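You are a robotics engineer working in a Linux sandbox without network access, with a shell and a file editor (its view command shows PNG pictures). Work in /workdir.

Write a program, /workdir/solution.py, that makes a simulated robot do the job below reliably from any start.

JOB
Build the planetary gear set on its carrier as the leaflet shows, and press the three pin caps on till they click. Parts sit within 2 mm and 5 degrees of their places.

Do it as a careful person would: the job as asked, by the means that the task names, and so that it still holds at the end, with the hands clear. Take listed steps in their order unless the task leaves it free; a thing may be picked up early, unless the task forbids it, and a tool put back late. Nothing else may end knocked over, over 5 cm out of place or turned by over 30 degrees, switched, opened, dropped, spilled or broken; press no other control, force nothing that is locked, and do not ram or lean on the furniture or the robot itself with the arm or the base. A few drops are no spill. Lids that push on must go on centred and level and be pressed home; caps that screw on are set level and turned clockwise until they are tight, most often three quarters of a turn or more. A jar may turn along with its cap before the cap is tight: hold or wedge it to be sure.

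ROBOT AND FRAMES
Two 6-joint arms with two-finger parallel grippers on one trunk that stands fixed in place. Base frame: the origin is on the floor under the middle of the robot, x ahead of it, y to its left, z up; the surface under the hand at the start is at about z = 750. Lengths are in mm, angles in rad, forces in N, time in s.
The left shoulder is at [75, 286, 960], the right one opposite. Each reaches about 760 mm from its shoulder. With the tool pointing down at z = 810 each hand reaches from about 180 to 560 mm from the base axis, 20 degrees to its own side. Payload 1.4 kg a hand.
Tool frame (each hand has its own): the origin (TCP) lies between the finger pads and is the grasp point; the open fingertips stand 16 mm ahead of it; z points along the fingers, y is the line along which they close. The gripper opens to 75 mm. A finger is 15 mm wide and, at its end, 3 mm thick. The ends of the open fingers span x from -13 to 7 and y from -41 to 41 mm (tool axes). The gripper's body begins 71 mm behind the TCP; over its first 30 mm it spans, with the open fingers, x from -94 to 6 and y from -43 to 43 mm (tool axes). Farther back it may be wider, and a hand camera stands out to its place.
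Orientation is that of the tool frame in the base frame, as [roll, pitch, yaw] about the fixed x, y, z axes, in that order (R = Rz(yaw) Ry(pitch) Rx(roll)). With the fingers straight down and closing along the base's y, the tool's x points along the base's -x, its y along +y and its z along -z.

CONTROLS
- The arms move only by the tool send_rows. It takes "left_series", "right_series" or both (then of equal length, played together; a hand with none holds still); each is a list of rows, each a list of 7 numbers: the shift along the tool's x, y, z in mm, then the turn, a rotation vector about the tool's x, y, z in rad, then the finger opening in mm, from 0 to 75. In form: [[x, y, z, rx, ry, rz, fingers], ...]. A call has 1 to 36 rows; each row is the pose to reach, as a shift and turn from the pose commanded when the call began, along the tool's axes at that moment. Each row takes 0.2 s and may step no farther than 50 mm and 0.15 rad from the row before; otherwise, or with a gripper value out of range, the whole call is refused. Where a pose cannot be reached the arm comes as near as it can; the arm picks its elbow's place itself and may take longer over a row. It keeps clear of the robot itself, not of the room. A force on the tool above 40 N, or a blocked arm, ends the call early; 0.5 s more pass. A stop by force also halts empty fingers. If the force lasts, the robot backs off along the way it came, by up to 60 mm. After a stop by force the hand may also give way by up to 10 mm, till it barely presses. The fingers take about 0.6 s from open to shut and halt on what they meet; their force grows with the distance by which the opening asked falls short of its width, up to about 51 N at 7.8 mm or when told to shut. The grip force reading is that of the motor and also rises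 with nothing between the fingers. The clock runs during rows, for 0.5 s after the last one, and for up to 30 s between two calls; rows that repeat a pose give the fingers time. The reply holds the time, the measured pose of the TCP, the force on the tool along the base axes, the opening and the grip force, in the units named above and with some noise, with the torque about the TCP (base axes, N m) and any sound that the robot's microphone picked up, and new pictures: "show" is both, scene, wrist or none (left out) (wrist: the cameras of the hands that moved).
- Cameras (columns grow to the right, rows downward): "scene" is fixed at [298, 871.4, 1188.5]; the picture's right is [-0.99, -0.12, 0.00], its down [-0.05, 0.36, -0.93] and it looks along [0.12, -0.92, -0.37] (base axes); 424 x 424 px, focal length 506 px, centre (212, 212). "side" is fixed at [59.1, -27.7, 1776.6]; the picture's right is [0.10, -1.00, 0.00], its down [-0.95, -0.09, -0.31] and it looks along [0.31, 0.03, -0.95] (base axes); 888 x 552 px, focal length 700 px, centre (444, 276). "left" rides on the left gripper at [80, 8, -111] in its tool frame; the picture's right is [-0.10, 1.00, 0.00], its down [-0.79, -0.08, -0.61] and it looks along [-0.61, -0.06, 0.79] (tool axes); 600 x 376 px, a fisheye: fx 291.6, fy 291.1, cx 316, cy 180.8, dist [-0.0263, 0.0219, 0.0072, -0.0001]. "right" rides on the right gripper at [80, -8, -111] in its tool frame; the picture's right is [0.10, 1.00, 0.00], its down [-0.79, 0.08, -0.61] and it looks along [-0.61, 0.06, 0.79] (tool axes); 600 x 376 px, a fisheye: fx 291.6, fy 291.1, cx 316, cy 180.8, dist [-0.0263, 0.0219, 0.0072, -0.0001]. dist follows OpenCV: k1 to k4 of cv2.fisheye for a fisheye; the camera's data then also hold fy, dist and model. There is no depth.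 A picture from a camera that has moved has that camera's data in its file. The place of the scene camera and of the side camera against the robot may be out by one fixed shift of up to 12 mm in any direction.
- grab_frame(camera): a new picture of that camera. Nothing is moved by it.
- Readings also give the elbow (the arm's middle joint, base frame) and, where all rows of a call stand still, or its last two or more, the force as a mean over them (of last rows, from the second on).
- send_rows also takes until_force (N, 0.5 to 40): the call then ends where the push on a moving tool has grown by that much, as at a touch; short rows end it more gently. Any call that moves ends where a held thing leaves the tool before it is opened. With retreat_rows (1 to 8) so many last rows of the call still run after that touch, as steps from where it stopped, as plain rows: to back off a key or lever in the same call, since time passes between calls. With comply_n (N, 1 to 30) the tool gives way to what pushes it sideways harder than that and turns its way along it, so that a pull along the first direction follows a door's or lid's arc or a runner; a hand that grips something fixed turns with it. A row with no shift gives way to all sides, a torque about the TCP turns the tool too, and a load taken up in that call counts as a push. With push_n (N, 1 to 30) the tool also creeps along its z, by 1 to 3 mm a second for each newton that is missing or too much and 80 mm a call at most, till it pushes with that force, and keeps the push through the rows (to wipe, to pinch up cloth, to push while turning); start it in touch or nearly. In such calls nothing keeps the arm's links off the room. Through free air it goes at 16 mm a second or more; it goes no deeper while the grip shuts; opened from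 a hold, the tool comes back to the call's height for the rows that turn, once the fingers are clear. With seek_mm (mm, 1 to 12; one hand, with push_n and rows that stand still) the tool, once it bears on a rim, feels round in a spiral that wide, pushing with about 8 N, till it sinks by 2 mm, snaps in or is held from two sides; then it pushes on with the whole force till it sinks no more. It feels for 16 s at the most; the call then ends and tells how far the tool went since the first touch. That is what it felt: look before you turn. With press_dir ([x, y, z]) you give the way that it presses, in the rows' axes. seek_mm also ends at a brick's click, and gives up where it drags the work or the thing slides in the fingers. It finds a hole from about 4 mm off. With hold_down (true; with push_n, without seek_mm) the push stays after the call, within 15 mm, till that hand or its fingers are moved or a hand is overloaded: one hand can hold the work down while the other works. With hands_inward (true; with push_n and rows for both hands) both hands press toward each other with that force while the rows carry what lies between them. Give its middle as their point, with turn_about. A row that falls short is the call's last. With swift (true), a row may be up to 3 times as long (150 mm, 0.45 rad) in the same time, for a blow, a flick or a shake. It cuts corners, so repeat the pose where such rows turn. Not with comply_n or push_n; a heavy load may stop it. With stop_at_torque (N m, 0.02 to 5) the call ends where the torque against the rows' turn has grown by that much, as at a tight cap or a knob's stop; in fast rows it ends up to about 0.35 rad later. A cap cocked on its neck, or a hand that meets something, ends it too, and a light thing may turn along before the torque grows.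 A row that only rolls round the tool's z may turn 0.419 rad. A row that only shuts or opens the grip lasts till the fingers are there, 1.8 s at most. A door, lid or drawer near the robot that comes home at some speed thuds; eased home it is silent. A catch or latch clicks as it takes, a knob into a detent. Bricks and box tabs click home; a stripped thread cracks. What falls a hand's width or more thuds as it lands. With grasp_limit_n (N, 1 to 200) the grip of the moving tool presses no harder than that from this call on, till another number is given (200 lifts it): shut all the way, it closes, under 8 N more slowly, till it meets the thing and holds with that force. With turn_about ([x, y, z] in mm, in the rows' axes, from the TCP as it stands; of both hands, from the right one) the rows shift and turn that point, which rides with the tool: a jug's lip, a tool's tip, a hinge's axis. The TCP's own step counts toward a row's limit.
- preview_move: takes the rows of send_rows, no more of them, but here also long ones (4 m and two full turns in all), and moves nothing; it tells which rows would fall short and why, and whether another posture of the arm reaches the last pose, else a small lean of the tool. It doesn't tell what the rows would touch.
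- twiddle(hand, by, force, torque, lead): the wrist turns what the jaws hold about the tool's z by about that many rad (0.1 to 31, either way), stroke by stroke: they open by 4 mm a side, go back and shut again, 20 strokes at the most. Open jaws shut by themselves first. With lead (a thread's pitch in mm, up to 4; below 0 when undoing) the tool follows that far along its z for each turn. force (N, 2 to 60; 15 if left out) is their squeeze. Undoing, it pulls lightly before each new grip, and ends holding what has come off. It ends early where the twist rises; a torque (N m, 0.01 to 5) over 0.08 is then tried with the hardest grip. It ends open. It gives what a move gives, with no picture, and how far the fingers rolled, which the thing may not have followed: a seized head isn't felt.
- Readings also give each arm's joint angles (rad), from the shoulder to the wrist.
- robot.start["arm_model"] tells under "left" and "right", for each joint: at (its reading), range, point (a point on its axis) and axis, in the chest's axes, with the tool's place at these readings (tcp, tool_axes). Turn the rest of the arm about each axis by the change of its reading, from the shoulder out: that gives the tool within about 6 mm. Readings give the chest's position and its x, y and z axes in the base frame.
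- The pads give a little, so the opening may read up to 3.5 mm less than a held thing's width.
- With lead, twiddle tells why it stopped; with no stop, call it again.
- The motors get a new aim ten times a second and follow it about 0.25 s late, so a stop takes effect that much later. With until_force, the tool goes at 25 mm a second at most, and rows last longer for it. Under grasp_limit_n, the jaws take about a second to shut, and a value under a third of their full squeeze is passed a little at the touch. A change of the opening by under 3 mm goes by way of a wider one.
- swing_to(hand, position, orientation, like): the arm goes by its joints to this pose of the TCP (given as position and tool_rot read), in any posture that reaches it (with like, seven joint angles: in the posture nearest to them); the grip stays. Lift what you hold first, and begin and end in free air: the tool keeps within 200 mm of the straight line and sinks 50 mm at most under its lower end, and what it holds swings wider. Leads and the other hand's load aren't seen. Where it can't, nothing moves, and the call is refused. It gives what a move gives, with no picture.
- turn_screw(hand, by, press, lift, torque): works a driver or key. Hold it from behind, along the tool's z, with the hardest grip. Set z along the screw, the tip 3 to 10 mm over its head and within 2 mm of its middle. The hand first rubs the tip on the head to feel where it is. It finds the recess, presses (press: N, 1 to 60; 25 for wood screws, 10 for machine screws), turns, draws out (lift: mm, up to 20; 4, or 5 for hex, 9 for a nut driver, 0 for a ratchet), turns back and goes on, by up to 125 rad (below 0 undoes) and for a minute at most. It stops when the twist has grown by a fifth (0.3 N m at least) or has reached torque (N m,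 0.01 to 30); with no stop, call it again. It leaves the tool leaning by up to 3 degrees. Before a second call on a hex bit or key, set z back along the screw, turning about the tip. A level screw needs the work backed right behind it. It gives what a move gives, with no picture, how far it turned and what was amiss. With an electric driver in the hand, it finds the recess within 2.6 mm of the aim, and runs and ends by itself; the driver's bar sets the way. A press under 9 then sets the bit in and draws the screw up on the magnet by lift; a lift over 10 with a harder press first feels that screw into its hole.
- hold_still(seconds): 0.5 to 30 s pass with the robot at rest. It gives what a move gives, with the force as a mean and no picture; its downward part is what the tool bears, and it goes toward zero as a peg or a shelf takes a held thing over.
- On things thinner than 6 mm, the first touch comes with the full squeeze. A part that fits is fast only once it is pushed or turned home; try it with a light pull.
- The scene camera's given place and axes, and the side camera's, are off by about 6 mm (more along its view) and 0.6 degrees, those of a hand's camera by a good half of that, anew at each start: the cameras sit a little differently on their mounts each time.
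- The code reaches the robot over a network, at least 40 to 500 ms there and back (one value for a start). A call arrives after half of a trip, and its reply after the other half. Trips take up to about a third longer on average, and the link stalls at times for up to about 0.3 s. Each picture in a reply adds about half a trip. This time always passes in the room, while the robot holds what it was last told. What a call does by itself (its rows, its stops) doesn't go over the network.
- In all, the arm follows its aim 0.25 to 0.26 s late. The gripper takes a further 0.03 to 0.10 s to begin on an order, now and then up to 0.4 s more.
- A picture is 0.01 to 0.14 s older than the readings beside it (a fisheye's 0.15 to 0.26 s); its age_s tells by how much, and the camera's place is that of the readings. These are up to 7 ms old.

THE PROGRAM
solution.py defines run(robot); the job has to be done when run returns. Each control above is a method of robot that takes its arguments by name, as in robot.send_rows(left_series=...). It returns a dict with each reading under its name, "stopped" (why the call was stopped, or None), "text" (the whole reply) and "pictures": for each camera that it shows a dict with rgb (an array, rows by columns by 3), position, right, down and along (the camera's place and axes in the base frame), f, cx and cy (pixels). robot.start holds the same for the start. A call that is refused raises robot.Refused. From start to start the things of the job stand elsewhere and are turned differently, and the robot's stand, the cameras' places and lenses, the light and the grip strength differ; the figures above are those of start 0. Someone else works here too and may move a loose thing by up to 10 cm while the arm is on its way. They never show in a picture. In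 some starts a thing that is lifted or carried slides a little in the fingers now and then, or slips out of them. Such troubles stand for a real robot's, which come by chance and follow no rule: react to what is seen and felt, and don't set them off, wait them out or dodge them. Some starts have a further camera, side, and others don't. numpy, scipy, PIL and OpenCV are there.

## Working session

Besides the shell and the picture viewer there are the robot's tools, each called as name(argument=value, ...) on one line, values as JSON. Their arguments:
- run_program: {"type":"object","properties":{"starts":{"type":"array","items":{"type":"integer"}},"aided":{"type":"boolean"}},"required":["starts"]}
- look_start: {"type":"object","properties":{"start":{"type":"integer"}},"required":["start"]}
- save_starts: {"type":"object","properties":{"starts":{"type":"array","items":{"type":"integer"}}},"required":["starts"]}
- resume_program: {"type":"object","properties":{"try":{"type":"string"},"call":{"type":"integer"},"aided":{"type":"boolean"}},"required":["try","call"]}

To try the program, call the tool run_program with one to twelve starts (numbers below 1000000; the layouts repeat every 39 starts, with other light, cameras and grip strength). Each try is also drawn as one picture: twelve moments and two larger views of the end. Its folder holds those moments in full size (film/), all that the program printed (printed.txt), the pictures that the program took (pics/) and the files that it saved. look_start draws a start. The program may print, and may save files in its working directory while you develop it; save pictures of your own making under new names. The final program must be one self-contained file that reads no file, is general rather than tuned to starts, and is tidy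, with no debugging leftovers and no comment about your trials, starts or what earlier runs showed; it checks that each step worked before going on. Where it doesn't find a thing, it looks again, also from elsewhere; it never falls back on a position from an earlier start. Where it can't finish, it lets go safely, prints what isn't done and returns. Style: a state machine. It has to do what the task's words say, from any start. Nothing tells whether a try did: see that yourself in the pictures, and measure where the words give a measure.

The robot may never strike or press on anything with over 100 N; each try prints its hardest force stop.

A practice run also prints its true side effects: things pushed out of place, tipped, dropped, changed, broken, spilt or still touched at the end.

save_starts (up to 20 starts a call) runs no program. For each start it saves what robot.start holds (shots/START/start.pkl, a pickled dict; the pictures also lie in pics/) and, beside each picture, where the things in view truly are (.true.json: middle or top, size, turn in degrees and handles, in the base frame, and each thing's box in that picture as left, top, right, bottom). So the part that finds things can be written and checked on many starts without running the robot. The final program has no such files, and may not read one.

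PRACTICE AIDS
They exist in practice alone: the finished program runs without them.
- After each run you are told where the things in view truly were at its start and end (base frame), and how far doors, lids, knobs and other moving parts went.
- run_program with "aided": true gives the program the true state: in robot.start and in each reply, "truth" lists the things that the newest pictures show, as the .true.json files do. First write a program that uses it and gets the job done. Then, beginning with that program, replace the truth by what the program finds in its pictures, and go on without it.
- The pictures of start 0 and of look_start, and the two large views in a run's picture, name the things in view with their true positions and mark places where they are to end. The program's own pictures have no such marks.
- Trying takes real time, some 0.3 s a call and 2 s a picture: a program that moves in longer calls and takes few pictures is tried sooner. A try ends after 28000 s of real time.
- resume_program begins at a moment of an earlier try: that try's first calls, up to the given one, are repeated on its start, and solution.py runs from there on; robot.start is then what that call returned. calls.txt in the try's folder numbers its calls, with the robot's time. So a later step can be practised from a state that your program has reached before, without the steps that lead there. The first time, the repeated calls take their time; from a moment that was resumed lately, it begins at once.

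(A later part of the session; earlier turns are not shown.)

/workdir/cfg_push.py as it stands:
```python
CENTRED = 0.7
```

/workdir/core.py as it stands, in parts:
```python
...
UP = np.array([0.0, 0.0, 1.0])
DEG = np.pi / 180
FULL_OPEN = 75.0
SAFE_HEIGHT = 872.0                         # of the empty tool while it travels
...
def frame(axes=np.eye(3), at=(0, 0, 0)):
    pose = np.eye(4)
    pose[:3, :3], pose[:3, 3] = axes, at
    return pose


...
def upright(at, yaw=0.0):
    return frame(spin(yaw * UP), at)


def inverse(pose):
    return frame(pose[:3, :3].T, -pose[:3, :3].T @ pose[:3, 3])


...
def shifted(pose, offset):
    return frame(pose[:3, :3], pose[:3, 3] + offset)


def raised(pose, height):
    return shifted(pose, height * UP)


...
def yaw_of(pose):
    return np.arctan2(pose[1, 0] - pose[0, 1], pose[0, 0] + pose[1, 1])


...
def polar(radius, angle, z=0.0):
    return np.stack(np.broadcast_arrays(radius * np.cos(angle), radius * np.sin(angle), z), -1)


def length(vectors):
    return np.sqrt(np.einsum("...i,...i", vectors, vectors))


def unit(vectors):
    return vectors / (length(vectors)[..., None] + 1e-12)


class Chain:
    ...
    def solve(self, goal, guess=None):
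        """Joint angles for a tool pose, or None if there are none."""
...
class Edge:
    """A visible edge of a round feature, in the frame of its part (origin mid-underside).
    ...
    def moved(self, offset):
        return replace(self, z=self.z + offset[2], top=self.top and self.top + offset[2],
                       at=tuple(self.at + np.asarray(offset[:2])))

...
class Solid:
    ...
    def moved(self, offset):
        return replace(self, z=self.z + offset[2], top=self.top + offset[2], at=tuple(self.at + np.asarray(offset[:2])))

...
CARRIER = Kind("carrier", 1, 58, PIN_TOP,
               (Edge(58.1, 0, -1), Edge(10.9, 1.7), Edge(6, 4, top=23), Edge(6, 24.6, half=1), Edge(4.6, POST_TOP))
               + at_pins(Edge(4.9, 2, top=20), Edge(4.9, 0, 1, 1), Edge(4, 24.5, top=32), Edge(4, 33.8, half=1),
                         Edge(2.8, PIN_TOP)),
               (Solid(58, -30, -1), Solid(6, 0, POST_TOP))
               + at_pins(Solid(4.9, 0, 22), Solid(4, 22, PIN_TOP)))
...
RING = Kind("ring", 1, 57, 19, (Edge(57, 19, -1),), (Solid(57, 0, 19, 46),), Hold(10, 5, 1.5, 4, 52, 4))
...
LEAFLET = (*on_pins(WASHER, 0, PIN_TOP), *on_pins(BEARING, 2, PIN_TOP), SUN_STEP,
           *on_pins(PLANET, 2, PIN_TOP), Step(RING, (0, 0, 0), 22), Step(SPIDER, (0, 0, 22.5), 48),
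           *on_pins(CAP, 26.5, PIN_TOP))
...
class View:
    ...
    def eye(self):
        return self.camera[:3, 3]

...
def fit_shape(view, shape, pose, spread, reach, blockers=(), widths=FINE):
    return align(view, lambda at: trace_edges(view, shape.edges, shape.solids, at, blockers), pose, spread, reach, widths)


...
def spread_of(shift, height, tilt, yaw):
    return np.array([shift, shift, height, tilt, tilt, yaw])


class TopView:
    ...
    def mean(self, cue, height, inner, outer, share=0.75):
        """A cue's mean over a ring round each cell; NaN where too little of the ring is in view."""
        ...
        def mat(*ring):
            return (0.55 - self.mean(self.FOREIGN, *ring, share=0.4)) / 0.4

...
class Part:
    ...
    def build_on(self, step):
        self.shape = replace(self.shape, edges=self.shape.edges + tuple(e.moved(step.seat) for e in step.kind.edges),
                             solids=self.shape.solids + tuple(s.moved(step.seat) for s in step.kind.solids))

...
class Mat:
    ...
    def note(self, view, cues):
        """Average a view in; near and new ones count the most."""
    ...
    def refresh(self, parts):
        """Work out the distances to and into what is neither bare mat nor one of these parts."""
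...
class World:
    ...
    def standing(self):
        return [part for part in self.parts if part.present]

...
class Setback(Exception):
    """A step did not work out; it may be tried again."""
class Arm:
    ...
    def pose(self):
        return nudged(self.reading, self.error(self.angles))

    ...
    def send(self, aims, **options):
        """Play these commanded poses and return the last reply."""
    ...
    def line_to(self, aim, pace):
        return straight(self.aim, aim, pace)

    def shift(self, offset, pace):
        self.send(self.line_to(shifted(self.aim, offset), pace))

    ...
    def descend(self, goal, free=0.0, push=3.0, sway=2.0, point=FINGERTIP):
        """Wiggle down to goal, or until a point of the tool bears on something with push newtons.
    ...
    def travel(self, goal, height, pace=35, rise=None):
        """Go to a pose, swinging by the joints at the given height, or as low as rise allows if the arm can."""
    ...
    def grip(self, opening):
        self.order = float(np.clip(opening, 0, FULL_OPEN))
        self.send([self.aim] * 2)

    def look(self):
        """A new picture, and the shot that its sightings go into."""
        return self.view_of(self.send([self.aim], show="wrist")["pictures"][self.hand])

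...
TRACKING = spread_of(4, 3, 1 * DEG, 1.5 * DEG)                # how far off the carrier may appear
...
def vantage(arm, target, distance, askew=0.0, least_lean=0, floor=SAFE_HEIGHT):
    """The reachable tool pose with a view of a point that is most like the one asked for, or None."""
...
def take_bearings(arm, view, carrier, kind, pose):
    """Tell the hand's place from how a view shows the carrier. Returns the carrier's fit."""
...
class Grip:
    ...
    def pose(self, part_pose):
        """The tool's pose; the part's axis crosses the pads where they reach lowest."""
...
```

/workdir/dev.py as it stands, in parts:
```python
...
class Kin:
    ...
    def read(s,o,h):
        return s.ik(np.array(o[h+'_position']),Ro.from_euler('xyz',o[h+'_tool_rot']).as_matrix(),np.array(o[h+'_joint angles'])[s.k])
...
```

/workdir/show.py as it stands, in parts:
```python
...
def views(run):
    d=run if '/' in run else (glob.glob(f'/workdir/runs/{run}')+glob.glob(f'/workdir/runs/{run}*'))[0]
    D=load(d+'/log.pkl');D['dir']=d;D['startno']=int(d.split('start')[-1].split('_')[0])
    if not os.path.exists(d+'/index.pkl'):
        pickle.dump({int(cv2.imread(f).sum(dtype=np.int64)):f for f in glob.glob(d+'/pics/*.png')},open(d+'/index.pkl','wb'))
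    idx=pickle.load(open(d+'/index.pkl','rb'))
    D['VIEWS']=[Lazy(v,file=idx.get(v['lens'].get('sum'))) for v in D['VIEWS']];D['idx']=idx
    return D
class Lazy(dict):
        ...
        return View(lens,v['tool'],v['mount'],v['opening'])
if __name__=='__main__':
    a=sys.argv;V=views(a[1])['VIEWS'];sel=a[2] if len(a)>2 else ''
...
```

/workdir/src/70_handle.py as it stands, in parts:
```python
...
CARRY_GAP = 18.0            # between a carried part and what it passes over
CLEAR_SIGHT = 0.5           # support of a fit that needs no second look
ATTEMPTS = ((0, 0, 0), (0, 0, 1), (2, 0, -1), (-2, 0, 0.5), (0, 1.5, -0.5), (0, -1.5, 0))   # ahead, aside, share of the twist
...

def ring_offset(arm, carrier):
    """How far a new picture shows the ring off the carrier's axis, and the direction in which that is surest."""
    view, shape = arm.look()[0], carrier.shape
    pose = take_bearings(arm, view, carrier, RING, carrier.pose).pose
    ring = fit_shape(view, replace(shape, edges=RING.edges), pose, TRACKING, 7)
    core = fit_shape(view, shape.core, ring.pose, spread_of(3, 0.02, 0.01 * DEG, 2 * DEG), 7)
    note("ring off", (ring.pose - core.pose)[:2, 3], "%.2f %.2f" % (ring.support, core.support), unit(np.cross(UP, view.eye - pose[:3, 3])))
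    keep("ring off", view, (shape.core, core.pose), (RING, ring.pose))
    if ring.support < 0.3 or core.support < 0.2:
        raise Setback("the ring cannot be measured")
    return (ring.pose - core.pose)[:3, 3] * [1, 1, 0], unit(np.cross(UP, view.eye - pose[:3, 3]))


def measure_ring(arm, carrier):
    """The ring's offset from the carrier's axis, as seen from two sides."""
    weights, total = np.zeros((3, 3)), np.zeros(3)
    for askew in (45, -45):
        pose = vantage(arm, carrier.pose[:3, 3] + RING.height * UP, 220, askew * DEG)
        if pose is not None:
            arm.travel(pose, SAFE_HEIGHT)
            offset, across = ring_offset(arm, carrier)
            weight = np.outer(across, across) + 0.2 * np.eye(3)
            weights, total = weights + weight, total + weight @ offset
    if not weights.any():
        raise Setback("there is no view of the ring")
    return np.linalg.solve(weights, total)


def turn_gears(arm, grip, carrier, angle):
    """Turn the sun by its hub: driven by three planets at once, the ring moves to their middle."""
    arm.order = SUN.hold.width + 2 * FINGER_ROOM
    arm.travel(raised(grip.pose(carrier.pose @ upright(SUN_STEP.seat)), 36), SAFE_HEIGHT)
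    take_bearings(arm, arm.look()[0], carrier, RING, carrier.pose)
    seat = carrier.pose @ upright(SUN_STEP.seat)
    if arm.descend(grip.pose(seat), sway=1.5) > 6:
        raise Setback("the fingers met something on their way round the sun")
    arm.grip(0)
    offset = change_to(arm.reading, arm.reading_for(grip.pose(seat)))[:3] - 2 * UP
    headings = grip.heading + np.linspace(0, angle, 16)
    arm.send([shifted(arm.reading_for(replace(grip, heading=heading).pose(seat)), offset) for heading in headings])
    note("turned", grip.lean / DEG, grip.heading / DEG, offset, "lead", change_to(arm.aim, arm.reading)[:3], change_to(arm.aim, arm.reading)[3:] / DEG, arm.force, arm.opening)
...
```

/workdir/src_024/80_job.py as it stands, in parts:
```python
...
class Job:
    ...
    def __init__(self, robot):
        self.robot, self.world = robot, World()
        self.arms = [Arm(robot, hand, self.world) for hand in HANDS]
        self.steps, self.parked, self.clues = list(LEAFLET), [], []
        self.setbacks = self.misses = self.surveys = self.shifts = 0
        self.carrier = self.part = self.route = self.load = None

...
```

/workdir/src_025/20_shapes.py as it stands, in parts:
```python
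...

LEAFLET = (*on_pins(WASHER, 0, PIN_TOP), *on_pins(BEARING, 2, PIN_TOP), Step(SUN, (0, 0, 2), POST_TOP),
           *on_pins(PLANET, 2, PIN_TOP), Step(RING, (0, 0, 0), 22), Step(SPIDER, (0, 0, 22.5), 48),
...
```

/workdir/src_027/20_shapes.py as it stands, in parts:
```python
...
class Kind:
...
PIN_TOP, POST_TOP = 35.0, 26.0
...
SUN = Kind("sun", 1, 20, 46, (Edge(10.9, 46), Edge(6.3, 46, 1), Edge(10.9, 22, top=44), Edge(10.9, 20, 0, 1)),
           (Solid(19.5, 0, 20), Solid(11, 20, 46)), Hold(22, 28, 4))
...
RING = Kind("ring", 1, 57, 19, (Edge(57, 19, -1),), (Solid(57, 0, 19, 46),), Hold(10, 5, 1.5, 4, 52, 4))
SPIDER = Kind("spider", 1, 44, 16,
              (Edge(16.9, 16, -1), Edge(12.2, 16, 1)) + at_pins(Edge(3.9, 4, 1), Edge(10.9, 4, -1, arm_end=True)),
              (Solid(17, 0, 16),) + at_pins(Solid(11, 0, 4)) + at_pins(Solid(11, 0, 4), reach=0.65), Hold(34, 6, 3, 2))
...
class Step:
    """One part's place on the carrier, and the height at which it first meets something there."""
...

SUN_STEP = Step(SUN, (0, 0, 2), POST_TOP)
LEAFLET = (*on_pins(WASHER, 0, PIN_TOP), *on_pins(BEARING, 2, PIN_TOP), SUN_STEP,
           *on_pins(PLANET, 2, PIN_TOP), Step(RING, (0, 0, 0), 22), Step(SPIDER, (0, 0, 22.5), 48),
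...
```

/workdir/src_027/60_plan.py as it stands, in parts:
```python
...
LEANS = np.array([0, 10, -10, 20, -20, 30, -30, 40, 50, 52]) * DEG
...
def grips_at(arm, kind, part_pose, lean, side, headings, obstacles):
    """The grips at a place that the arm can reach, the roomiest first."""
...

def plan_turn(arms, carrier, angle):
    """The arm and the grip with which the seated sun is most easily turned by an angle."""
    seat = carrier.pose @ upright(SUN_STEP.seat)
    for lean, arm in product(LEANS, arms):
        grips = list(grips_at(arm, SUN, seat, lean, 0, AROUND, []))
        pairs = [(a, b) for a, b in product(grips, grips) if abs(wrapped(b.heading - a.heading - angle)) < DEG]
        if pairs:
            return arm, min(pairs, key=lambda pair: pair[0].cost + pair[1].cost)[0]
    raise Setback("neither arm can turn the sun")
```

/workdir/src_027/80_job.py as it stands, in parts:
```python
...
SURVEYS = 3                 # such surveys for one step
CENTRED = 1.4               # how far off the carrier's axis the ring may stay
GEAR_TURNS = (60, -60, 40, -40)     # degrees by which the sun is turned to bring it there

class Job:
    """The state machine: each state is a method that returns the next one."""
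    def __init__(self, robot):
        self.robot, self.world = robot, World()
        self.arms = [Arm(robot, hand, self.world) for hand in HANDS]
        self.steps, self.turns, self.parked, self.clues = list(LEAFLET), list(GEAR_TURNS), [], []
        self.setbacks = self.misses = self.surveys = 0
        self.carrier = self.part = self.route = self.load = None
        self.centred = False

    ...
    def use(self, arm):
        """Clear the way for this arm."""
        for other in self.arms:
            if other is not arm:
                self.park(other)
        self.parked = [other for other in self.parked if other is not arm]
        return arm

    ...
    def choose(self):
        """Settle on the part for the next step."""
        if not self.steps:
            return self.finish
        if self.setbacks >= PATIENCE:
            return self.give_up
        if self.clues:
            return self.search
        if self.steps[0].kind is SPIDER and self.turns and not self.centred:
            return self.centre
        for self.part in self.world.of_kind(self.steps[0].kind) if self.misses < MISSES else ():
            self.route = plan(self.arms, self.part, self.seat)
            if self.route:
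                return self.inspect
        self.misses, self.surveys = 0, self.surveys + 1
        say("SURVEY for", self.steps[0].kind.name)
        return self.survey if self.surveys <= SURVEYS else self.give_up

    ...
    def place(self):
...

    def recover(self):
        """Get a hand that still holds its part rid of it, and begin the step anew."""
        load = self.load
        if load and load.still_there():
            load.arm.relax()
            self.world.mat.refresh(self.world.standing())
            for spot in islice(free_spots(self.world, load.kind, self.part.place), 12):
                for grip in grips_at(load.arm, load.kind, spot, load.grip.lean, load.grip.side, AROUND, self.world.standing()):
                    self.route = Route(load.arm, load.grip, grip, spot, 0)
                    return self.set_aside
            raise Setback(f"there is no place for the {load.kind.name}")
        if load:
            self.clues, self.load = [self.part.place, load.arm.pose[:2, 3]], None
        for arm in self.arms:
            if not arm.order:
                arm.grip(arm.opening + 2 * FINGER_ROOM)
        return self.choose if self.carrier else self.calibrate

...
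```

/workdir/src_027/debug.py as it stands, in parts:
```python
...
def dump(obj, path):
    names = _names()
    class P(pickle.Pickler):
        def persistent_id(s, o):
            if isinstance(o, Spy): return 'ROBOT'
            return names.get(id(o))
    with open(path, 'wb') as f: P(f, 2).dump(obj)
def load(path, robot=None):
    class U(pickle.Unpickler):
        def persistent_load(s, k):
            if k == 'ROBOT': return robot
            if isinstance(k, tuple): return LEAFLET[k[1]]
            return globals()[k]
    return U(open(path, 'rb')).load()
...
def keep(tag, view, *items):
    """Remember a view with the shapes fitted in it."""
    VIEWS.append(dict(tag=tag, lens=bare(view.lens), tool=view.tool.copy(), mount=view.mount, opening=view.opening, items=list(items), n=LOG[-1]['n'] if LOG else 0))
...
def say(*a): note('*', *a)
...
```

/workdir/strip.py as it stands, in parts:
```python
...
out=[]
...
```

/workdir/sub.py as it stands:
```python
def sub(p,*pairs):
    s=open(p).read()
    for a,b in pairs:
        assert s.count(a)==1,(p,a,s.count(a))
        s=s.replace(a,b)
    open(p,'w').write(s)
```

```bash
cd /workdir && python3 -c "
import json,glob
f=glob.glob('shots/0/pics/*side*.true.json')[0]
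for t in json.load(open(f))['things'][:8]: print(t)
"; python3 ringoff2.py 027; cat exp_ring.py cfg_push.py | head -60
```

```text
{'name': 'pinion washer', 'centre': [392.0, -83.0, 751.0], 'size': [24.0, 24.0, 2.0], 'yaw': -99.0, 'tilt': 0, 'foot_top_z': [750.0, 752.0], 'box': [495, 270, 511, 286]}
{'name': 'needle bearing', 'centre': [504.0, -131.0, 760.0], 'size': [16.0, 16.0, 20.0], 'yaw': -38.0, 'tilt': 0, 'foot_top_z': [750.0, 770.0], 'box': [533, 204, 545, 218]}
{'name': 'planet pinion', 'centre': [560.0, -246.0, 760.0], 'size': [33.0, 33.0, 20.0], 'yaw': -79.0, 'tilt': 0, 'foot_top_z': [750.0, 770.0], 'box': [602, 174, 626, 191]}
{'name': 'pinion washer', 'centre': [463.0, -180.0, 751.0], 'size': [24.0, 24.0, 2.0], 'yaw': -120.0, 'tilt': 0, 'foot_top_z': [750.0, 752.0], 'box': [561, 233, 576, 248]}
{'name': 'needle bearing', 'centre': [204.0, -126.0, 760.0], 'size': [16.0, 16.0, 20.0], 'yaw': -5.0, 'tilt': 0, 'foot_top_z': [750.0, 770.0], 'box': [517, 396, 530, 409]}
{'name': 'planet pinion', 'centre': [211.0, -218.0, 760.0], 'size': [33.0, 33.0, 20.0], 'yaw': -166.0, 'tilt': 0, 'foot_top_z': [750.0, 770.0], 'box': [575, 392, 601, 417]}
{'name': 'pinion washer', 'centre': [326.0, -234.0, 751.0], 'size': [24.0, 24.0, 2.0], 'yaw': -86.0, 'tilt': 0, 'foot_top_z': [750.0, 752.0], 'box': [592, 321, 609, 337]}
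{'name': 'needle bearing', 'centre': [500.0, 2.0, 760.0], 'size': [16.0, 16.0, 20.0], 'yaw': 76.0, 'tilt': 0, 'foot_top_z': [750.0, 770.0], 'box': [449, 199, 459, 213]}
311 | r [-1.4 -0.3] 0.33/0.83 | s [ 0.1 -0.5] 0.48/0.84 | c [-0.1 -0. ] 0.49/0.69 | c [-0.2 -0.8] 0.51/0.62 | c [-0.  0.] 0.48/0.69
312 | r [-0.1  0.2] 0.41/0.65 | s [0.3 0.2] 0.49/0.78 | c [0.  0.1] 0.50/0.73 | c [0.3 0.6] 0.54/0.72 | c [0.7 0.6] 0.57/0.62
313 | r [-0.1 -0.4] 0.38/0.81 | s [ 0.  -1.2] 0.45/0.70 | c [-0.1 -0.3] 0.42/0.57 | c [ 0.4 -1.4] 0.47/0.78 | c [ 0.  -0.1] 0.44/0.68
315
317 | r [-1.2  0.5] 0.49/0.60 | s [-0.6  0.5] 0.60/0.72 | c [-0.3  0.1] 0.40/0.84 | c [-0.6  0.4] 0.49/0.58 | c [-1.   0.8] 0.55/0.73
318 | r [ 0.2 -0.1] 0.40/0.72 | s [0.3 0.7] 0.51/0.56 | c [1.8 0.4] 0.49/0.73 | c [1.1 0.5] 0.47/0.61 | c [1.5 1. ] 0.39/0.54
319 | r [-1.1  1. ] 0.42/0.61 | s [-0.4  0.3] 0.57/0.77 | c [-0.1  0.5] 0.45/0.78 | c [-1.1  0.9] 0.55/0.72 | c [-0.3  0.1] 0.50/0.71
320 | r [ 0.1 -0.1] 0.37/0.69 | s [-0.2 -0.3] 0.59/0.86 | c [ 0.  -0.1] 0.46/0.86 | c [-0.6 -0.4] 0.48/0.69 | c [ 0.  -0.1] 0.63/0.81
322 | r [-0.5  0.8] 0.40/0.55 | s [ 0.  -0.1] 0.57/0.80 | c [-0.  0.] 0.55/0.83 | c [-0.6 -0.1] 0.48/0.65 | c [-0.1 -0. ] 0.44/0.81
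324 | r [0.3 0.9] 0.44/0.75 | s [0.6 0.1] 0.58/0.63 | c [0.1 0.1] 0.50/0.71 | c [0.9 0.7] 0.52/0.71 | c [1.5 0.8] 0.60/0.77
338 | r [-0.4  0.2] 0.46/0.69 | s [0.3 0.2] 0.59/0.86 | c [0.1 0.1] 0.49/0.83 | c [-0.3 -0.1] 0.56/0.63 | c [ 0.  -0.1] 0.48/0.96
339 | r [-0.4  0.4] 0.40/0.80 | s [ 0.1 -0.1] 0.59/0.92 | c [ 0.1 -0.1] 0.52/0.82 | c [-0.2 -0. ] 0.53/0.68 | c [-0.2 -0.7] 0.49/0.84
[0.38 0.32 0.36] [-0.   -0.    0.06]
CK='/workdir/runs/021_start225/ck_562.pkl'
def shift_ring2(arm, grip, carrier, offset, target, variant):
    opening = arm.order = RING.hold.width + 2 * FINGER_ROOM + 2
    arm.travel(raised(grip.pose(shifted(carrier.pose, offset)), 36), SAFE_HEIGHT)
    take_bearings(arm, arm.look()[0], carrier, RING, carrier.pose)
    arm.descend(grip.pose(shifted(carrier.pose, offset)), sway=1.5)
    centred = ring_offset(arm, carrier)[0] - offset + target
    arm.grip(0)
    arm.relax()
    offset = ring_offset(arm, carrier)[0] - centred
    say('X gripped', offset)
    for _ in range(4):
        r0 = arm.reading
        if variant == 0: arm.settle(shifted(arm.aim, -offset))
        else: arm.wiggle(shifted(arm.aim, -offset), 3.5)
        asked = -offset
        offset = ring_offset(arm, carrier)[0] - centred
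        say('X asked', asked, 'reading moved', (arm.reading - r0)[:3, 3], 'lead', (arm.aim - arm.reading)[:3, 3], 'left', offset)
        if length(offset) < 0.5:
            break
    arm.relax()
    arm.grip(opening)
    say('X opened', ring_offset(arm, carrier)[0] - centred)
    arm.wiggle(raised(arm.aim, 20), 1.2)
    arm.shift(20 * UP, 8)
    arm.grip(FULL_OPEN)
def centre(self):
    arm = self.route.arm
    offset = measure_ring(arm, self.carrier); say('X first', offset)
    for k in range(8):
        target = polar(1.0, k * 2.4 + 1)
        shift_ring2(arm, self.route.put, self.carrier, offset, target, k % 2)
        offset = measure_ring(arm, self.carrier); say('X RESULT variant', k % 2, 'target', target, 'got', offset, 'err', offset - target)
    return None
Job.centre = centre
CENTRED = 0.7
numpy/_core/fromnumeric.py:3860: RuntimeWarning: Mean of empty slice.
  return _methods._mean(a, axis=axis, dtype=dtype,
numpy/_core/_methods.py:144: RuntimeWarning: invalid value encountered in scalar divide
  ret = ret.dtype.type(ret / rcount)
```

```bash
cd /workdir && python3 show.py runs/027_start318 "ring off" 3
```

```text
8
```

View /workdir/v/a.png

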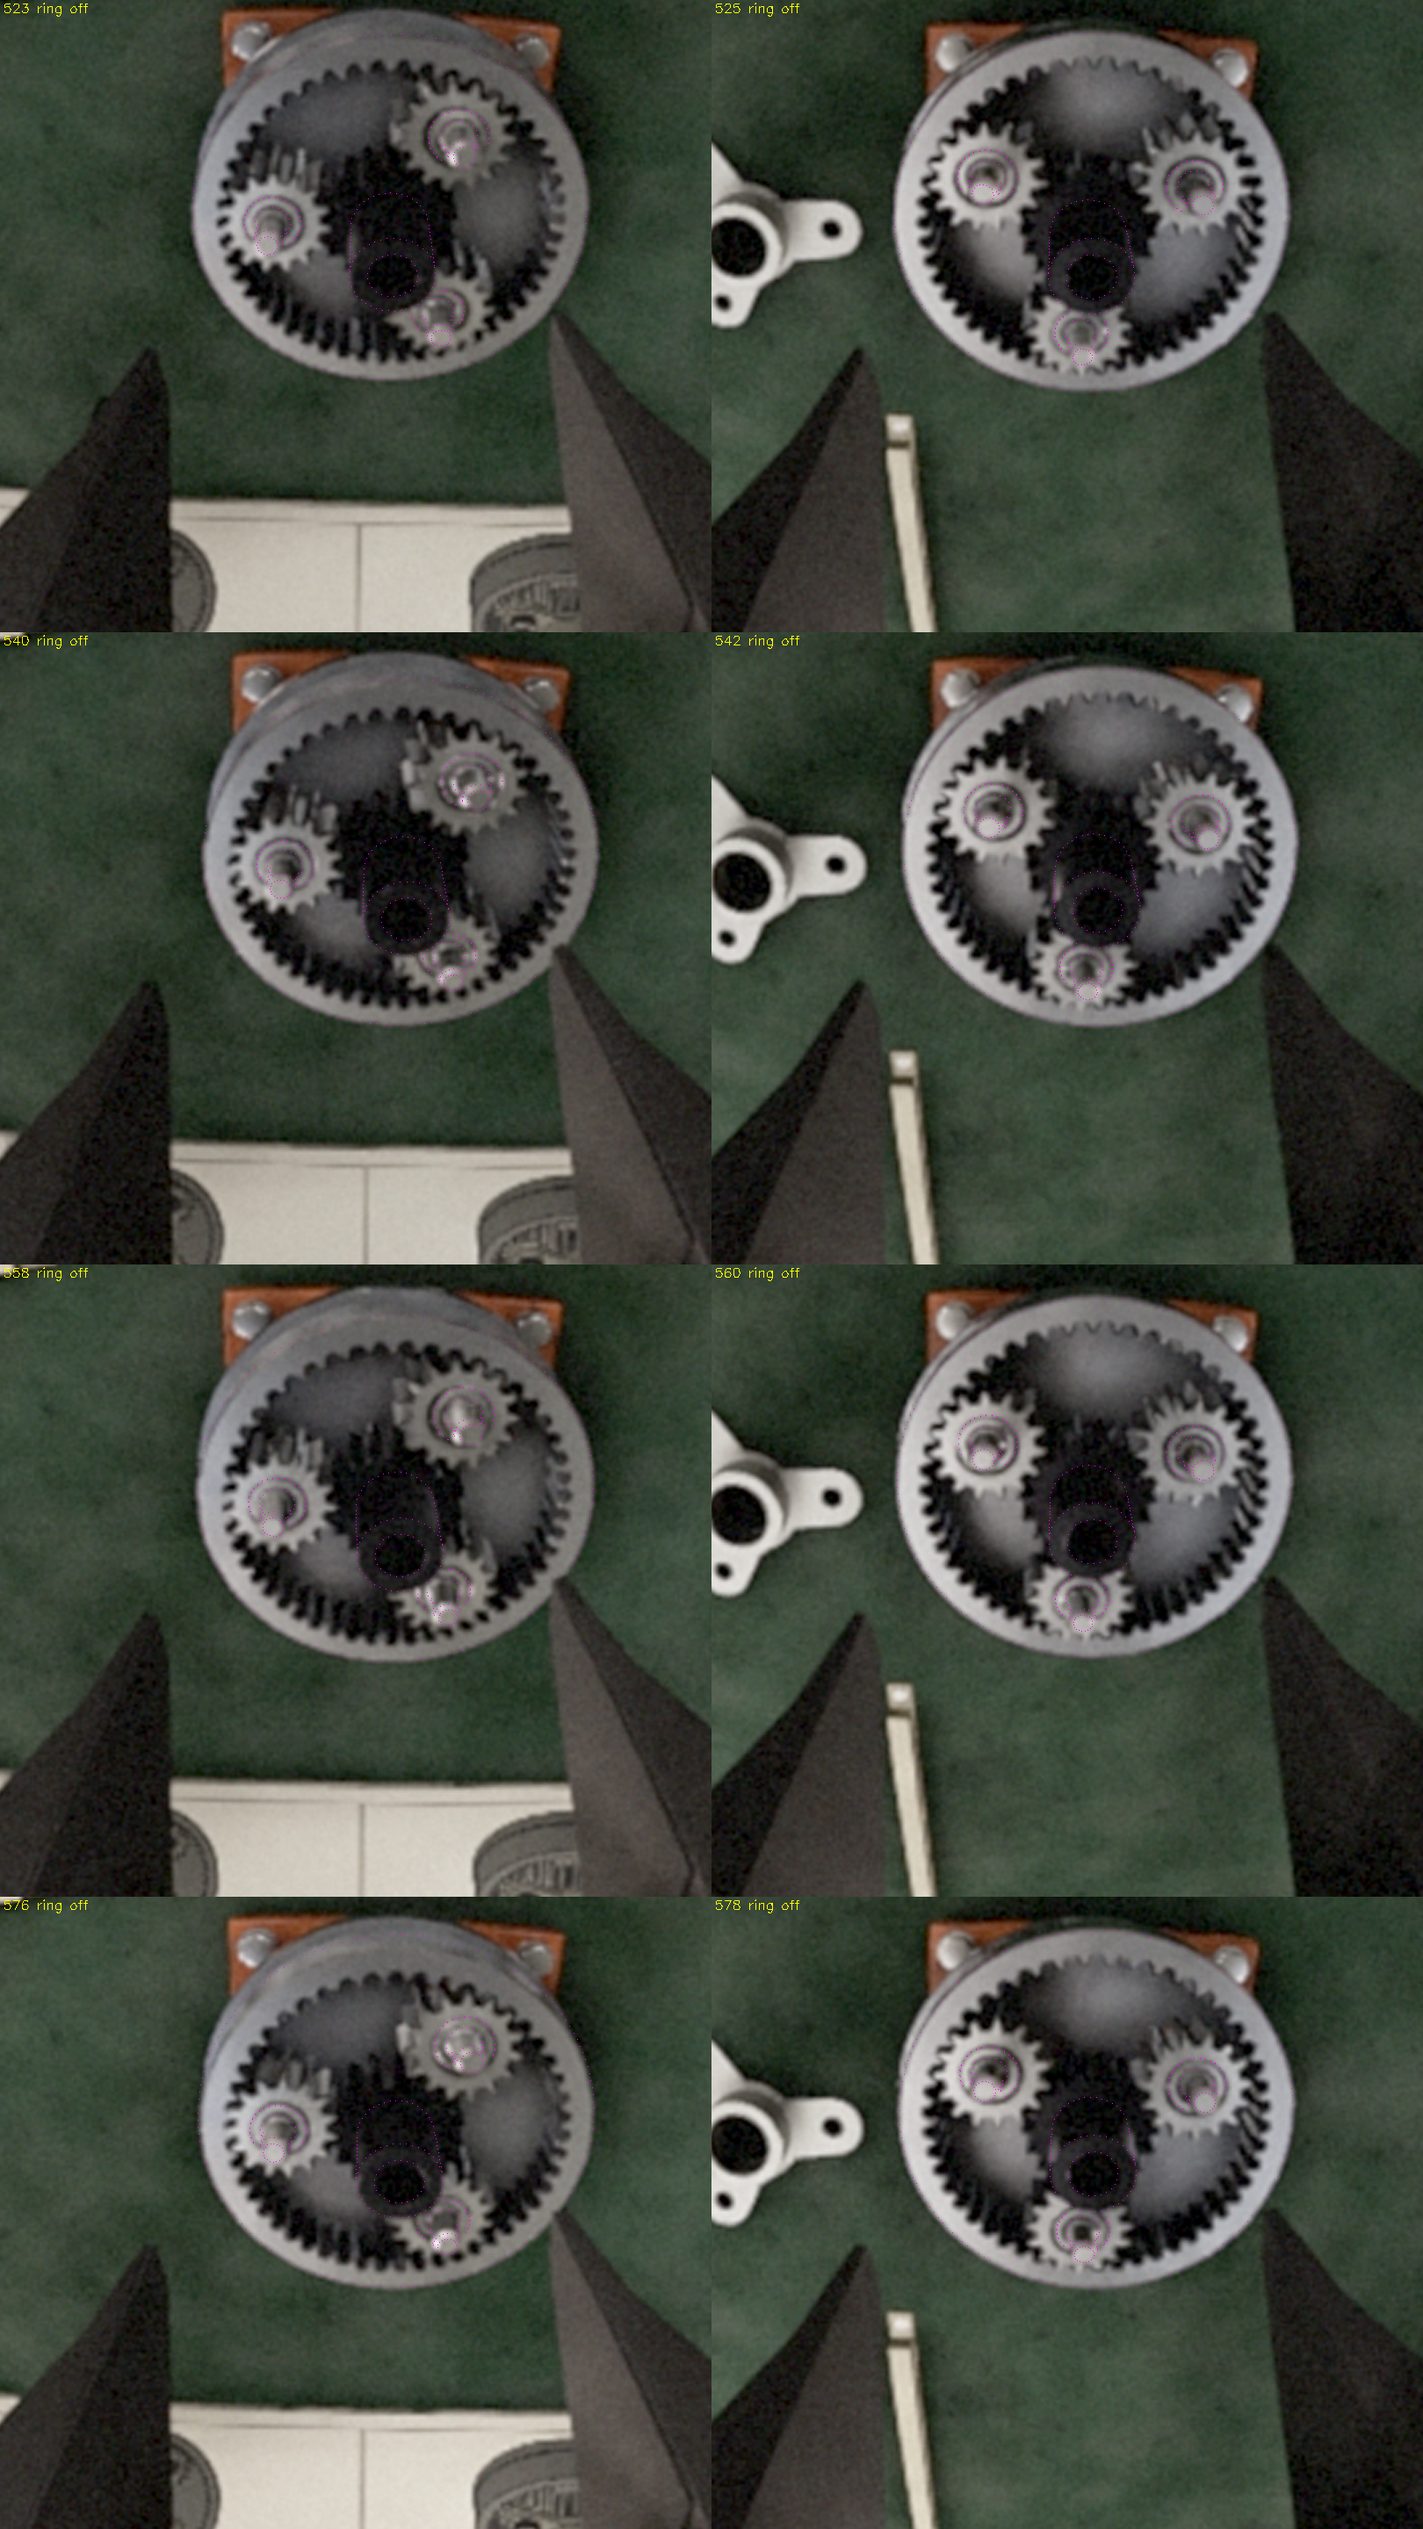

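```bash
cd /workdir && cat > ringeval.py <<'EOF'
from show import *
import itertools
P=[]
if not os.path.exists('ringpairs.pkl'):
    for d in sorted(glob.glob('runs/02[4-7]*')):
        try: D=views('/workdir/'+d)
        except Exception as e: print(d,e); continue
        V=[v for v in D['VIEWS'] if v['tag']=='ring off' and v['file']]
        for a,b in zip(V,V[1:]):
            if b['n']-a['n']<=3 and length(a['view'].eye-b['view'].eye)>60: P.append((d,dict(a),dict(b)))
    dump(P,'ringpairs.pkl')
P=[(d,Lazy(a),Lazy(b)) for d,a,b in load('ringpairs.pkl')]
print(len(P))
def built(n):
    c=Part(CARRIER,np.eye(4))
    for s in LEAFLET[:n]: c.build_on(s)
    return c.shape
SH=built(11)
def A(view,pose):
    ring=fit_shape(view,replace(SH,edges=RING.edges),pose,TRACKING,7)
    core=fit_shape(view,SH.core,ring.pose,spread_of(3,.02,.01*DEG,2*DEG),7)
    return ring,core
FAR=(Edge(57,19,0,-1),Edge(57,2,top=17))
def B(view,pose,edges=FAR,sp=spread_of(4,3,.3*DEG,1.5*DEG),core=SH.core):
    ring=fit_shape(view,replace(SH,edges=edges),pose,sp,7)
    core=fit_shape(view,core,ring.pose,spread_of(3,.02,.01*DEG,2*DEG),7)
    return ring,core
def C(view,pose,edges=FAR,core=SH.core):
    c=fit_shape(view,core,pose,spread_of(3,2,.3*DEG,2*DEG),7)
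    ring=fit_shape(view,replace(SH,edges=edges),c.pose,spread_of(3,.02,.01*DEG,2*DEG),7)
    return ring,c
PINONLY=replace(SH,edges=tuple(e for e in SH.edges if length(np.array(e.at))>1))
LOW=replace(SH,edges=tuple(e for e in PINONLY.edges if e.z<23))
M=dict(A=A,B=B,Bt=lambda v,p:B(v,p,sp=TRACKING),Bpin=lambda v,p:B(v,p,core=PINONLY),Blow=lambda v,p:B(v,p,core=LOW),C=C,Cpin=lambda v,p:C(v,p,core=PINONLY))
if __name__=='__main__':
  for name,f in M.items():
    if len(sys.argv)>1 and name not in sys.argv[1:]: continue
    R=[]
    for d,a,b in P:
        o=[]
        for v in (a,b):
            view=v['view'];pose=v['items'][0][1];pose=upright(pose[:3,3]*[1,1,0]+[0,0,780],yaw_of(pose))
            r,c=f(view,pose);o.append(((r.pose-c.pose)[:2,3],unit(view.eye[:2]-pose[:2,3]),r.support,c.support))
        df=o[0][0]-o[1][0]
        R.append((df@o[0][1],-df@o[1][1],length(df),length((o[0][0]+o[1][0])/2),o[0][2],o[0][3]))
    R=np.array(R);print(name,'mean along',R[:,:2].mean(0),'rms',np.sqrt((R[:,2]**2).mean()).round(2),'pct',np.percentile(R[:,2],[50,90,100]),'size',R[:,3].mean().round(2),'support',R[:,4:].mean(0),R[:,4:].min(0))
EOF
OMP_NUM_THREADS=1 timeout 550 python3 ringeval.py
```

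```text
67
A mean along [ 0.23 -0.28] rms 0.8 pct [0.76 1.12 1.48] size 1.43 support [0.81 0.41] [0.66 0.33]
B mean along [-0.53 -0.42] rms 0.96 pct [0.84 1.34 2.04] size 1.34 support [0.82 0.4 ] [0.67 0.29]
Bt mean along [-0.56 -0.41] rms 1.21 pct [1.04 1.8  2.39] size 1.35 support [0.84 0.41] [0.69 0.31]
Bpin mean along [-0.77 -0.57] rms 1.34 pct [1.23 1.99 2.35] size 1.23 support [0.82 0.37] [0.67 0.25]
Blow mean along [-0.33 -0.56] rms 1.92 pct [1.56 2.55 5.44] size 1.2 support [0.82 0.36] [0.67 0.19]
C mean along [-0.07 -0.11] rms 0.55 pct [0.41 0.78 1.92] size 1.48 support [0.76 0.42] [0.56 0.31]
Cpin mean along [-0.44 -0.39] rms 1.18 pct [0.83 1.84 3.3 ] size 1.33 support [0.78 0.38] [0.56 0.27]
```

```bash
cd /workdir && cat > ringeval2.py <<'EOF'
from ringeval import *
FLAT=spread_of(3,.02,.01*DEG,2*DEG)
def J(view,pose,edges=FAR,core=SH.core,sp=spread_of(3,2,.3*DEG,2*DEG),n=2):
    c=fit_shape(view,core,pose,sp,7)
    ring=fit_shape(view,replace(SH,edges=edges),c.pose,FLAT,7)
    for _ in range(n):
        off=(inverse(c.pose)@ring.pose)[:3,3]
        w=fit_shape(view,replace(core,edges=core.edges+tuple(e.moved(off) for e in edges)),c.pose,sp,1)
        c=fit_shape(view,core,w.pose,FLAT,2);ring=fit_shape(view,replace(SH,edges=edges),w.pose@frame(at=off),FLAT,2)
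    return ring,c
def C2(view,pose,sp,edges=FAR,core=SH.core):
    c=fit_shape(view,core,pose,sp,7)
    return fit_shape(view,replace(SH,edges=edges),c.pose,FLAT,7),c
M2=dict(C=C,J=J,J1=lambda v,p:J(v,p,sp=TRACKING),Cflat=lambda v,p:C2(v,p,FLAT),Ctrack=lambda v,p:C2(v,p,TRACKING),C1=lambda v,p:C2(v,p,spread_of(3,1,.3*DEG,2*DEG)),
  Cfar=lambda v,p:C2(v,p,spread_of(3,1,.3*DEG,2*DEG),edges=FAR[:1]),Cfull=lambda v,p:C2(v,p,spread_of(3,1,.3*DEG,2*DEG),edges=RING.edges),Cfull2=lambda v,p:C2(v,p,spread_of(3,1,.3*DEG,2*DEG),edges=RING.edges+FAR[1:]))
rng=np.random.default_rng(0)
for name,f in M2.items():
    if len(sys.argv)>1 and name not in sys.argv[1:]: continue
    R=[]
    for d,a,b in P:
        o=[]
        for v in (a,b):
            view=v['view'];pose=v['items'][0][1];pose=upright(pose[:3,3]*[1,1,0]+[0,0,780]+rng.normal(0,1,3),yaw_of(pose))
            r,c=f(view,pose);o.append(((r.pose-c.pose)[:2,3],unit(view.eye[:2]-pose[:2,3]),r.support,c.support))
        df=o[0][0]-o[1][0]
        R.append((df@o[0][1],-df@o[1][1],length(df),length((o[0][0]+o[1][0])/2),o[0][2],o[0][3]))
    R=np.array(R);print(name,'mean along',R[:,:2].mean(0),'rms',np.sqrt((R[:,2]**2).mean()).round(2),'pct',np.percentile(R[:,2],[50,90,100]),'size',R[:,3].mean().round(2),'support',R[:,4:].mean(0),R[:,4:].min(0))
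EOF
OMP_NUM_THREADS=1 timeout 550 python3 ringeval2.py
```

```text
67
C mean along [-0.2  -0.06] rms 0.63 pct [0.49 0.92 1.63] size 1.49 support [0.76 0.42] [0.55 0.31]
J mean along [-0.14 -0.07] rms 0.64 pct [0.5  1.02 1.35] size 1.47 support [0.77 0.43] [0.52 0.34]
J1 mean along [ 0.08 -0.17] rms 0.86 pct [0.58 1.13 3.62] size 1.44 support [0.75 0.43] [0.51 0.3 ]
Cflat mean along [-0.29 -0.19] rms 0.92 pct [0.69 1.29 2.76] size 1.45 support [0.75 0.41] [0.6  0.31]
Ctrack mean along [-0.05 -0.23] rms 0.76 pct [0.52 1.17 2.04] size 1.41 support [0.75 0.42] [0.54 0.3 ]
C1 mean along [-0.18 -0.18] rms 0.81 pct [0.65 1.12 3.16] size 1.47 support [0.76 0.41] [0.56 0.3 ]
Cfar mean along [-0.2  -0.13] rms 0.75 pct [0.52 1.2  2.2 ] size 1.5 support [0.88 0.42] [0.64 0.32]
Cfull mean along [-0.24 -0.29] rms 0.86 pct [0.7  1.21 2.95] size 1.44 support [0.66 0.41] [0.35 0.3 ]
Cfull2 mean along [-0.17 -0.31] rms 0.72 pct [0.58 1.09 2.06] size 1.37 support [0.65 0.41] [0.32 0.32]
```

```bash
cd /workdir && cat > ed1.py <<'EOF'
from sub import sub
import re
s=open('src/70_handle.py').read()
i=s.index('def ring_offset(')
s=s[:i]+'''def ring_offset(arm, carrier):
    """How far a new picture shows the ring off the carrier's axis, and the direction in which that is surest."""
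    view, shape = arm.look()[0], carrier.shape
    pose = take_bearings(arm, view, carrier, RING, carrier.pose).pose
    core = fit_shape(view, shape.core, upright(pose[:3, 3], yaw_of(pose)), spread_of(3, 2, 0.3 * DEG, 2 * DEG), 7)
    ring = fit_shape(view, replace(shape, edges=RING_OUTLINE), core.pose, spread_of(3, 0.02, 0.01 * DEG, 2 * DEG), 7)
    note("ring off", (ring.pose - core.pose)[:2, 3], "%.2f %.2f" % (ring.support, core.support), unit(np.cross(UP, view.eye - pose[:3, 3])))
    keep("ring off", view, (shape.core, core.pose), (replace(shape, edges=RING_OUTLINE), ring.pose))
    if ring.support < 0.3 or core.support < 0.2:
        raise Setback("the ring cannot be measured")
    return (ring.pose - core.pose)[:3, 3] * [1, 1, 0], unit(np.cross(UP, view.eye - pose[:3, 3]))


def measure_ring(arm, carrier):
    """The ring's offset from the carrier's axis, as seen from two sides."""
    weights, total = np.zeros((3, 3)), np.zeros(3)
    for askew in (45, -45):
        pose = vantage(arm, carrier.pose[:3, 3] + RING.height * UP, 220, askew * DEG)
        if pose is not None:
            arm.travel(pose, SAFE_HEIGHT)
            offset, across = ring_offset(arm, carrier)
            weight = np.outer(across, across) + 0.3 * np.eye(3)
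            weights, total = weights + weight, total + weight @ offset
    if not weights.any():
        raise Setback("there is no view of the ring")
    return np.linalg.solve(weights, total)


def push_ring(arm, start, carrier, offset):
    """Push the ring back by its offset with the back of a finger, in steps no longer than what is left to go."""
    way, arm.order = -unit(offset), 0.0
    arm.travel(raised(start, 28), SAFE_HEIGHT)
    take_bearings(arm, arm.look()[0], carrier, RING, carrier.pose)
    if arm.descend(start, sway=1.5) > 5:
        raise Setback("the fingers met something beside the ring")
    back, (before, across) = arm.aim, ring_offset(arm, carrier)
    arm.shift(RUN_UP * way, 2)
    for _ in range(12):
        left = length(offset) - (ring_offset(arm, carrier)[0] - before) @ across / (way @ across)
        note("left %.2f" % left, "gap %.1f" % (-(arm.pose - carrier.pose)[:3, 3] @ way - 61.75), "lead %.1f" % ((arm.aim - arm.reading)[:3, 3] @ way), arm.force)
        if left < 0.35:
            break
        arm.shift(np.clip(left, 0.7, 2) * way, 0.5)
    arm.send(arm.line_to(back, 4))
    arm.shift(40 * UP, 8)
    arm.grip(FULL_OPEN)
'''
s=s.replace('CLEAR_SIGHT = 0.5 ','RUN_UP = 6.0                # a finger that is to push the ring can come this much nearer without touching it\nCLEAR_SIGHT = 0.5 ')
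open('src/70_handle.py','w').write(s)
s=open('src/60_plan.py').read()
i=s.index('def plan_turn(')
s=s[:i]+'''def plan_push(arms, carrier, offset):
    """The arm and the pose that stand the shut fingers beside the seated ring, where its offset makes it stick out."""
    beside, bearing = shifted(carrier.pose, offset + 19 * unit(offset) + 4 * UP), np.arctan2(offset[1], offset[0])
    for lean, arm in product(LEANS, arms):
        grips = [grip for side in (-1, 1) for grip in grips_at(arm, RING, beside, lean, side, [bearing + side * np.pi / 2], [])]
        if grips:
            return arm, min(grips, key=lambda grip: grip.cost).pose(beside)
    raise Setback("neither arm can push the ring")
'''
open('src/60_plan.py','w').write(s)
sub('src/20_shapes.py',
('SPIDER = Kind(','RING_OUTLINE = (Edge(57, 19, 0, -1), Edge(57, 2, top=17))      # what stands out clearly once it is seated\nSPIDER = Kind('),
('SUN_STEP = Step(SUN, (0, 0, 2), POST_TOP)\n',''),
('PIN_TOP), SUN_STEP,','PIN_TOP), Step(SUN, (0, 0, 2), POST_TOP),'))
s=open('src/80_job.py').read()
i,j=s.index('    def centre(self)'),s.index('    def recover(self)')
s=s[:i]+'''    def centre(self):
        """The ring has play in its teeth: measure it, and push it back if it is off the carrier's axis."""
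        self.measurings += 1
        offset = measure_ring(self.use(self.route.arm), self.carrier)
        say("RING", offset)
        self.centred = length(offset) < CENTRED
        if not self.centred and self.measurings < MEASURINGS:
            arm, start = plan_push(self.arms, self.carrier, offset)
            push_ring(self.use(arm), start, self.carrier, offset)
        return self.choose

'''+s[j:]
open('src/80_job.py','w').write(s)
sub('src/80_job.py',
('CENTRED = 1.4               # how far off the carrier\'s axis the ring may stay\nGEAR_TURNS = (60, -60, 40, -40)     # degrees by which the sun is turned to bring it there','CENTRED = 1.1               # how far off the carrier\'s axis the ring may stay\nMEASURINGS = 5              # of the ring, with a push between one and the next'),
('self.steps, self.turns, self.parked, self.clues = list(LEAFLET), list(GEAR_TURNS), [], []','self.steps, self.parked, self.clues = list(LEAFLET), [], []'),
('''        self.setbacks = self.misses = self.surveys = 0
        self.carrier =''','''        self.setbacks = self.misses = self.surveys = self.measurings = 0
        self.carrier ='''),
('''        if not self.steps:
            return self.finish
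''','''        if (not self.steps or self.steps[0].kind is SPIDER) and not self.centred and self.measurings < MEASURINGS:
            return self.centre
        if not self.steps:
            return self.finish
'''),
('''        if self.steps[0].kind is SPIDER and self.turns and not self.centred:
            return self.centre
''',''),
('''        self.setbacks = self.misses = self.surveys = 0
        return self.choose''','''        self.setbacks = self.misses = self.surveys = self.measurings = 0
        self.centred = False
        return self.choose'''))
EOF
python3 ed1.py
cat > exp_push.py <<'EOF'
def centre(self):
    arm = self.route.arm
    offset = measure_ring(self.use(arm), self.carrier); say('X first', offset); print('first', offset)
    for k in range(8):
        target = polar(1.3 * (k % 2), k * 1.3 + 1)
        try:
            a, start = plan_push(self.arms, self.carrier, offset - target)
            push_ring(self.use(a), start, self.carrier, offset - target)
        except Setback as e: print(e)
        offset = measure_ring(self.use(arm), self.carrier); say('X RESULT target', target, 'got', offset, 'err', offset - target); print(a.hand, 'target', target[:2], 'got', offset[:2], 'err', (offset - target)[:2])
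    return None
Job.centre = centre
Job.measurings = 0
EOF
echo "CK='/workdir/runs/027_start318/ck_578.pkl'" > cfg.py; ./build.sh dev_run.py cfg.py exp_push.py; grep -n "^578 " runs/027_start318/notes.txt | head; cat > pushplan.py <<'EOF'
from lib import *
for d in sorted(glob.glob('runs/027_start*')):
    cks=sorted(glob.glob(d+'/ck_*.pkl'),key=lambda f:int(f.split('_')[-1][:-4]))
    job,_=load(cks[-1]);row=[]
    job.world.mat.refresh(job.world.standing())
    for a in range(0,360,30):
        try:
            arm,p=plan_push(job.arms,job.carrier,polar(1.5,a*DEG));row.append('%s%2.0f'%(arm.hand[0],np.arccos(-p[2,2])/DEG))
        except Setback: row.append('---')
    print(d[-3:],job.carrier.place.round(),*row)
EOF
OMP_NUM_THREADS=1 timeout 500 python3 pushplan.py; ./build.sh dev_run.py cfg.py exp_push.py
```

```text
548:578 carrier [0.94 0.36 0.9 ] [ 0.58 -0.66  0.32] 0.38 0.48
549:578 ring off [2.22 0.8 ] 0.78 0.43 [-0.99 -0.15  0.  ]
550:578 * RING [1.86 0.92 0.  ]
551:578 STATE choose
552:578 STATE inspect
311 [492.  23.] l50 l30 l20 l10 l 0 l 0 l 0 r 0 r 0 r20 r30 r40
312 [401.  68.] l 0 l 0 l 0 l 0 l 0 l 0 l 0 l 0 l 0 l 0 l 0 l 0
313 [482. 164.] l20 l10 l10 l 0 l 0 l 0 l 0 l 0 l 0 l10 l20 l 0
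315 [456.  77.] l20 l20 l10 l 0 l 0 l 0 l 0 l 0 r 0 l20 l20 r40
317 [394.  71.] l 0 l 0 l 0 l 0 l 0 l 0 l 0 l 0 l 0 l 0 l 0 l 0
318 [440.  21.] l30 l20 l10 l 0 l 0 l 0 l 0 r 0 r 0 r 0 r10 r20
319 [440. 175.] l 0 l 0 l 0 l 0 l 0 l 0 l 0 l 0 l 0 l 0 l 0 l 0
320 [501.  85.] l50 l30 l20 l10 l 0 l 0 l 0 r 0 l20 l30 l40 r50
322 [447. 169.] l 0 l 0 l 0 l 0 l 0 l 0 l 0 l 0 l 0 l 0 l10 l 0
324 [482.  10.] l50 l30 l20 l10 l 0 l 0 l 0 r 0 r 0 r10 r20 r30
338 [438. 125.] l10 l10 l 0 l 0 l 0 l 0 l 0 l 0 l 0 l10 l10 l 0
339 [503.  21.] --- l30 l20 l20 l 0 l 0 l 0 r 0 r10 r20 r30 r40
```

resume_program(try="runs/027_start318", call=578)

```text
start 318: the program ran to its end; ended at 1928 s after 319 calls; force stops 0; side effects: none; picture: runs/028_start318/film.png
truly, at the start (base frame, mm): pinion washer middle [488.0, -117.0, 751.0], turned -74.0 degrees; needle bearing middle [238.0, 40.0, 760.0], turned 97.0 degrees; planet pinion middle [436.0, -169.0, 760.0], turned -110.0 degrees; pinion washer middle [312.0, -197.0, 751.0], turned -83.0 degrees; needle bearing middle [353.0, 138.0, 760.0], turned 47.0 degrees; planet pinion middle [431.0, 125.0, 760.0], turned -2.0 degrees; pinion washer middle [410.0, -229.0, 751.0], turned -85.0 degrees; needle bearing middle [454.0, -73.0, 760.0], turned 62.0 degrees; planet pinion middle [508.0, -183.0, 760.0], turned 104.0 degrees; sun pinion middle [528.0, 167.0, 773.0], turned 95.0 degrees; ring gear middle [410.0, 250.0, 759.0], turned 171.0 degrees; carrier spider middle [319.0, -14.0, 758.0], turned -118.0 degrees; pin cap middle [564.0, -99.0, 755.0], turned 148.0 degrees; pin cap middle [257.0, -190.0, 755.0], turned -76.0 degrees; pin cap middle [567.0, -251.0, 755.0], turned -100.0 degrees; planet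 carrier middle [445.0, 15.0, 786.0], turned -90.0 degrees
truly, at the end (base frame, mm): pinion washer middle [416.0, 31.0, 781.0], turned -118.0 degrees; needle bearing middle [473.0, 31.0, 792.0], turned 85.0 degrees; planet pinion middle [472.0, 31.0, 792.0], turned -106.0 degrees; pinion washer middle [473.0, 31.0, 781.0], turned -62.0 degrees; needle bearing middle [416.0, 31.0, 792.0], turned 27.0 degrees; planet pinion middle [417.0, 31.0, 792.0], turned 38.0 degrees; pinion washer middle [445.0, -18.0, 781.0], turned 3.0 degrees; needle bearing middle [444.0, -18.0, 792.0], turned 165.0 degrees; planet pinion middle [443.0, -18.0, 792.0], turned 176.0 degrees; sun pinion middle [445.0, 15.0, 805.0], turned 84.0 degrees; ring gear middle [446.0, 16.0, 789.0], turned 102.0 degrees; carrier spider middle [319.0, -14.0, 758.0], turned -118.0 degrees; pin cap middle [564.0, -99.0, 755.0], turned 148.0 degrees; pin cap middle [257.0, -190.0, 755.0], turned -76.0 degrees; pin cap middle [567.0, -251.0, 755.0], turned -100.0 degrees; planet carrier middle [445.0, 15.0, 786.0], turned -90.0 degrees
first [2.19 0.98 0.  ]
left target [0. 0.] got [1.51 1.47] err [1.51 1.47]
left target [-0.87  0.97] got [2.09 1.14] err [2.95 0.18]
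left target [-0. -0.] got [1.8  1.42] err [1.8  1.42]
left target [ 0.24 -1.28] got [1.87 0.95] err [1.63 2.23]
left target [ 0. -0.] got [1.48 1.08] err [1.48 1.08]
left target [0.45 1.22] got [1.64 0.97] err [ 1.19 -0.25]
left target [-0.  0.] got [1.58 1.03] err [1.58 1.03]
left target [-1.01 -0.81] got [1.67 0.72] err [2.68 1.54]
left to do 4 real 1032
```

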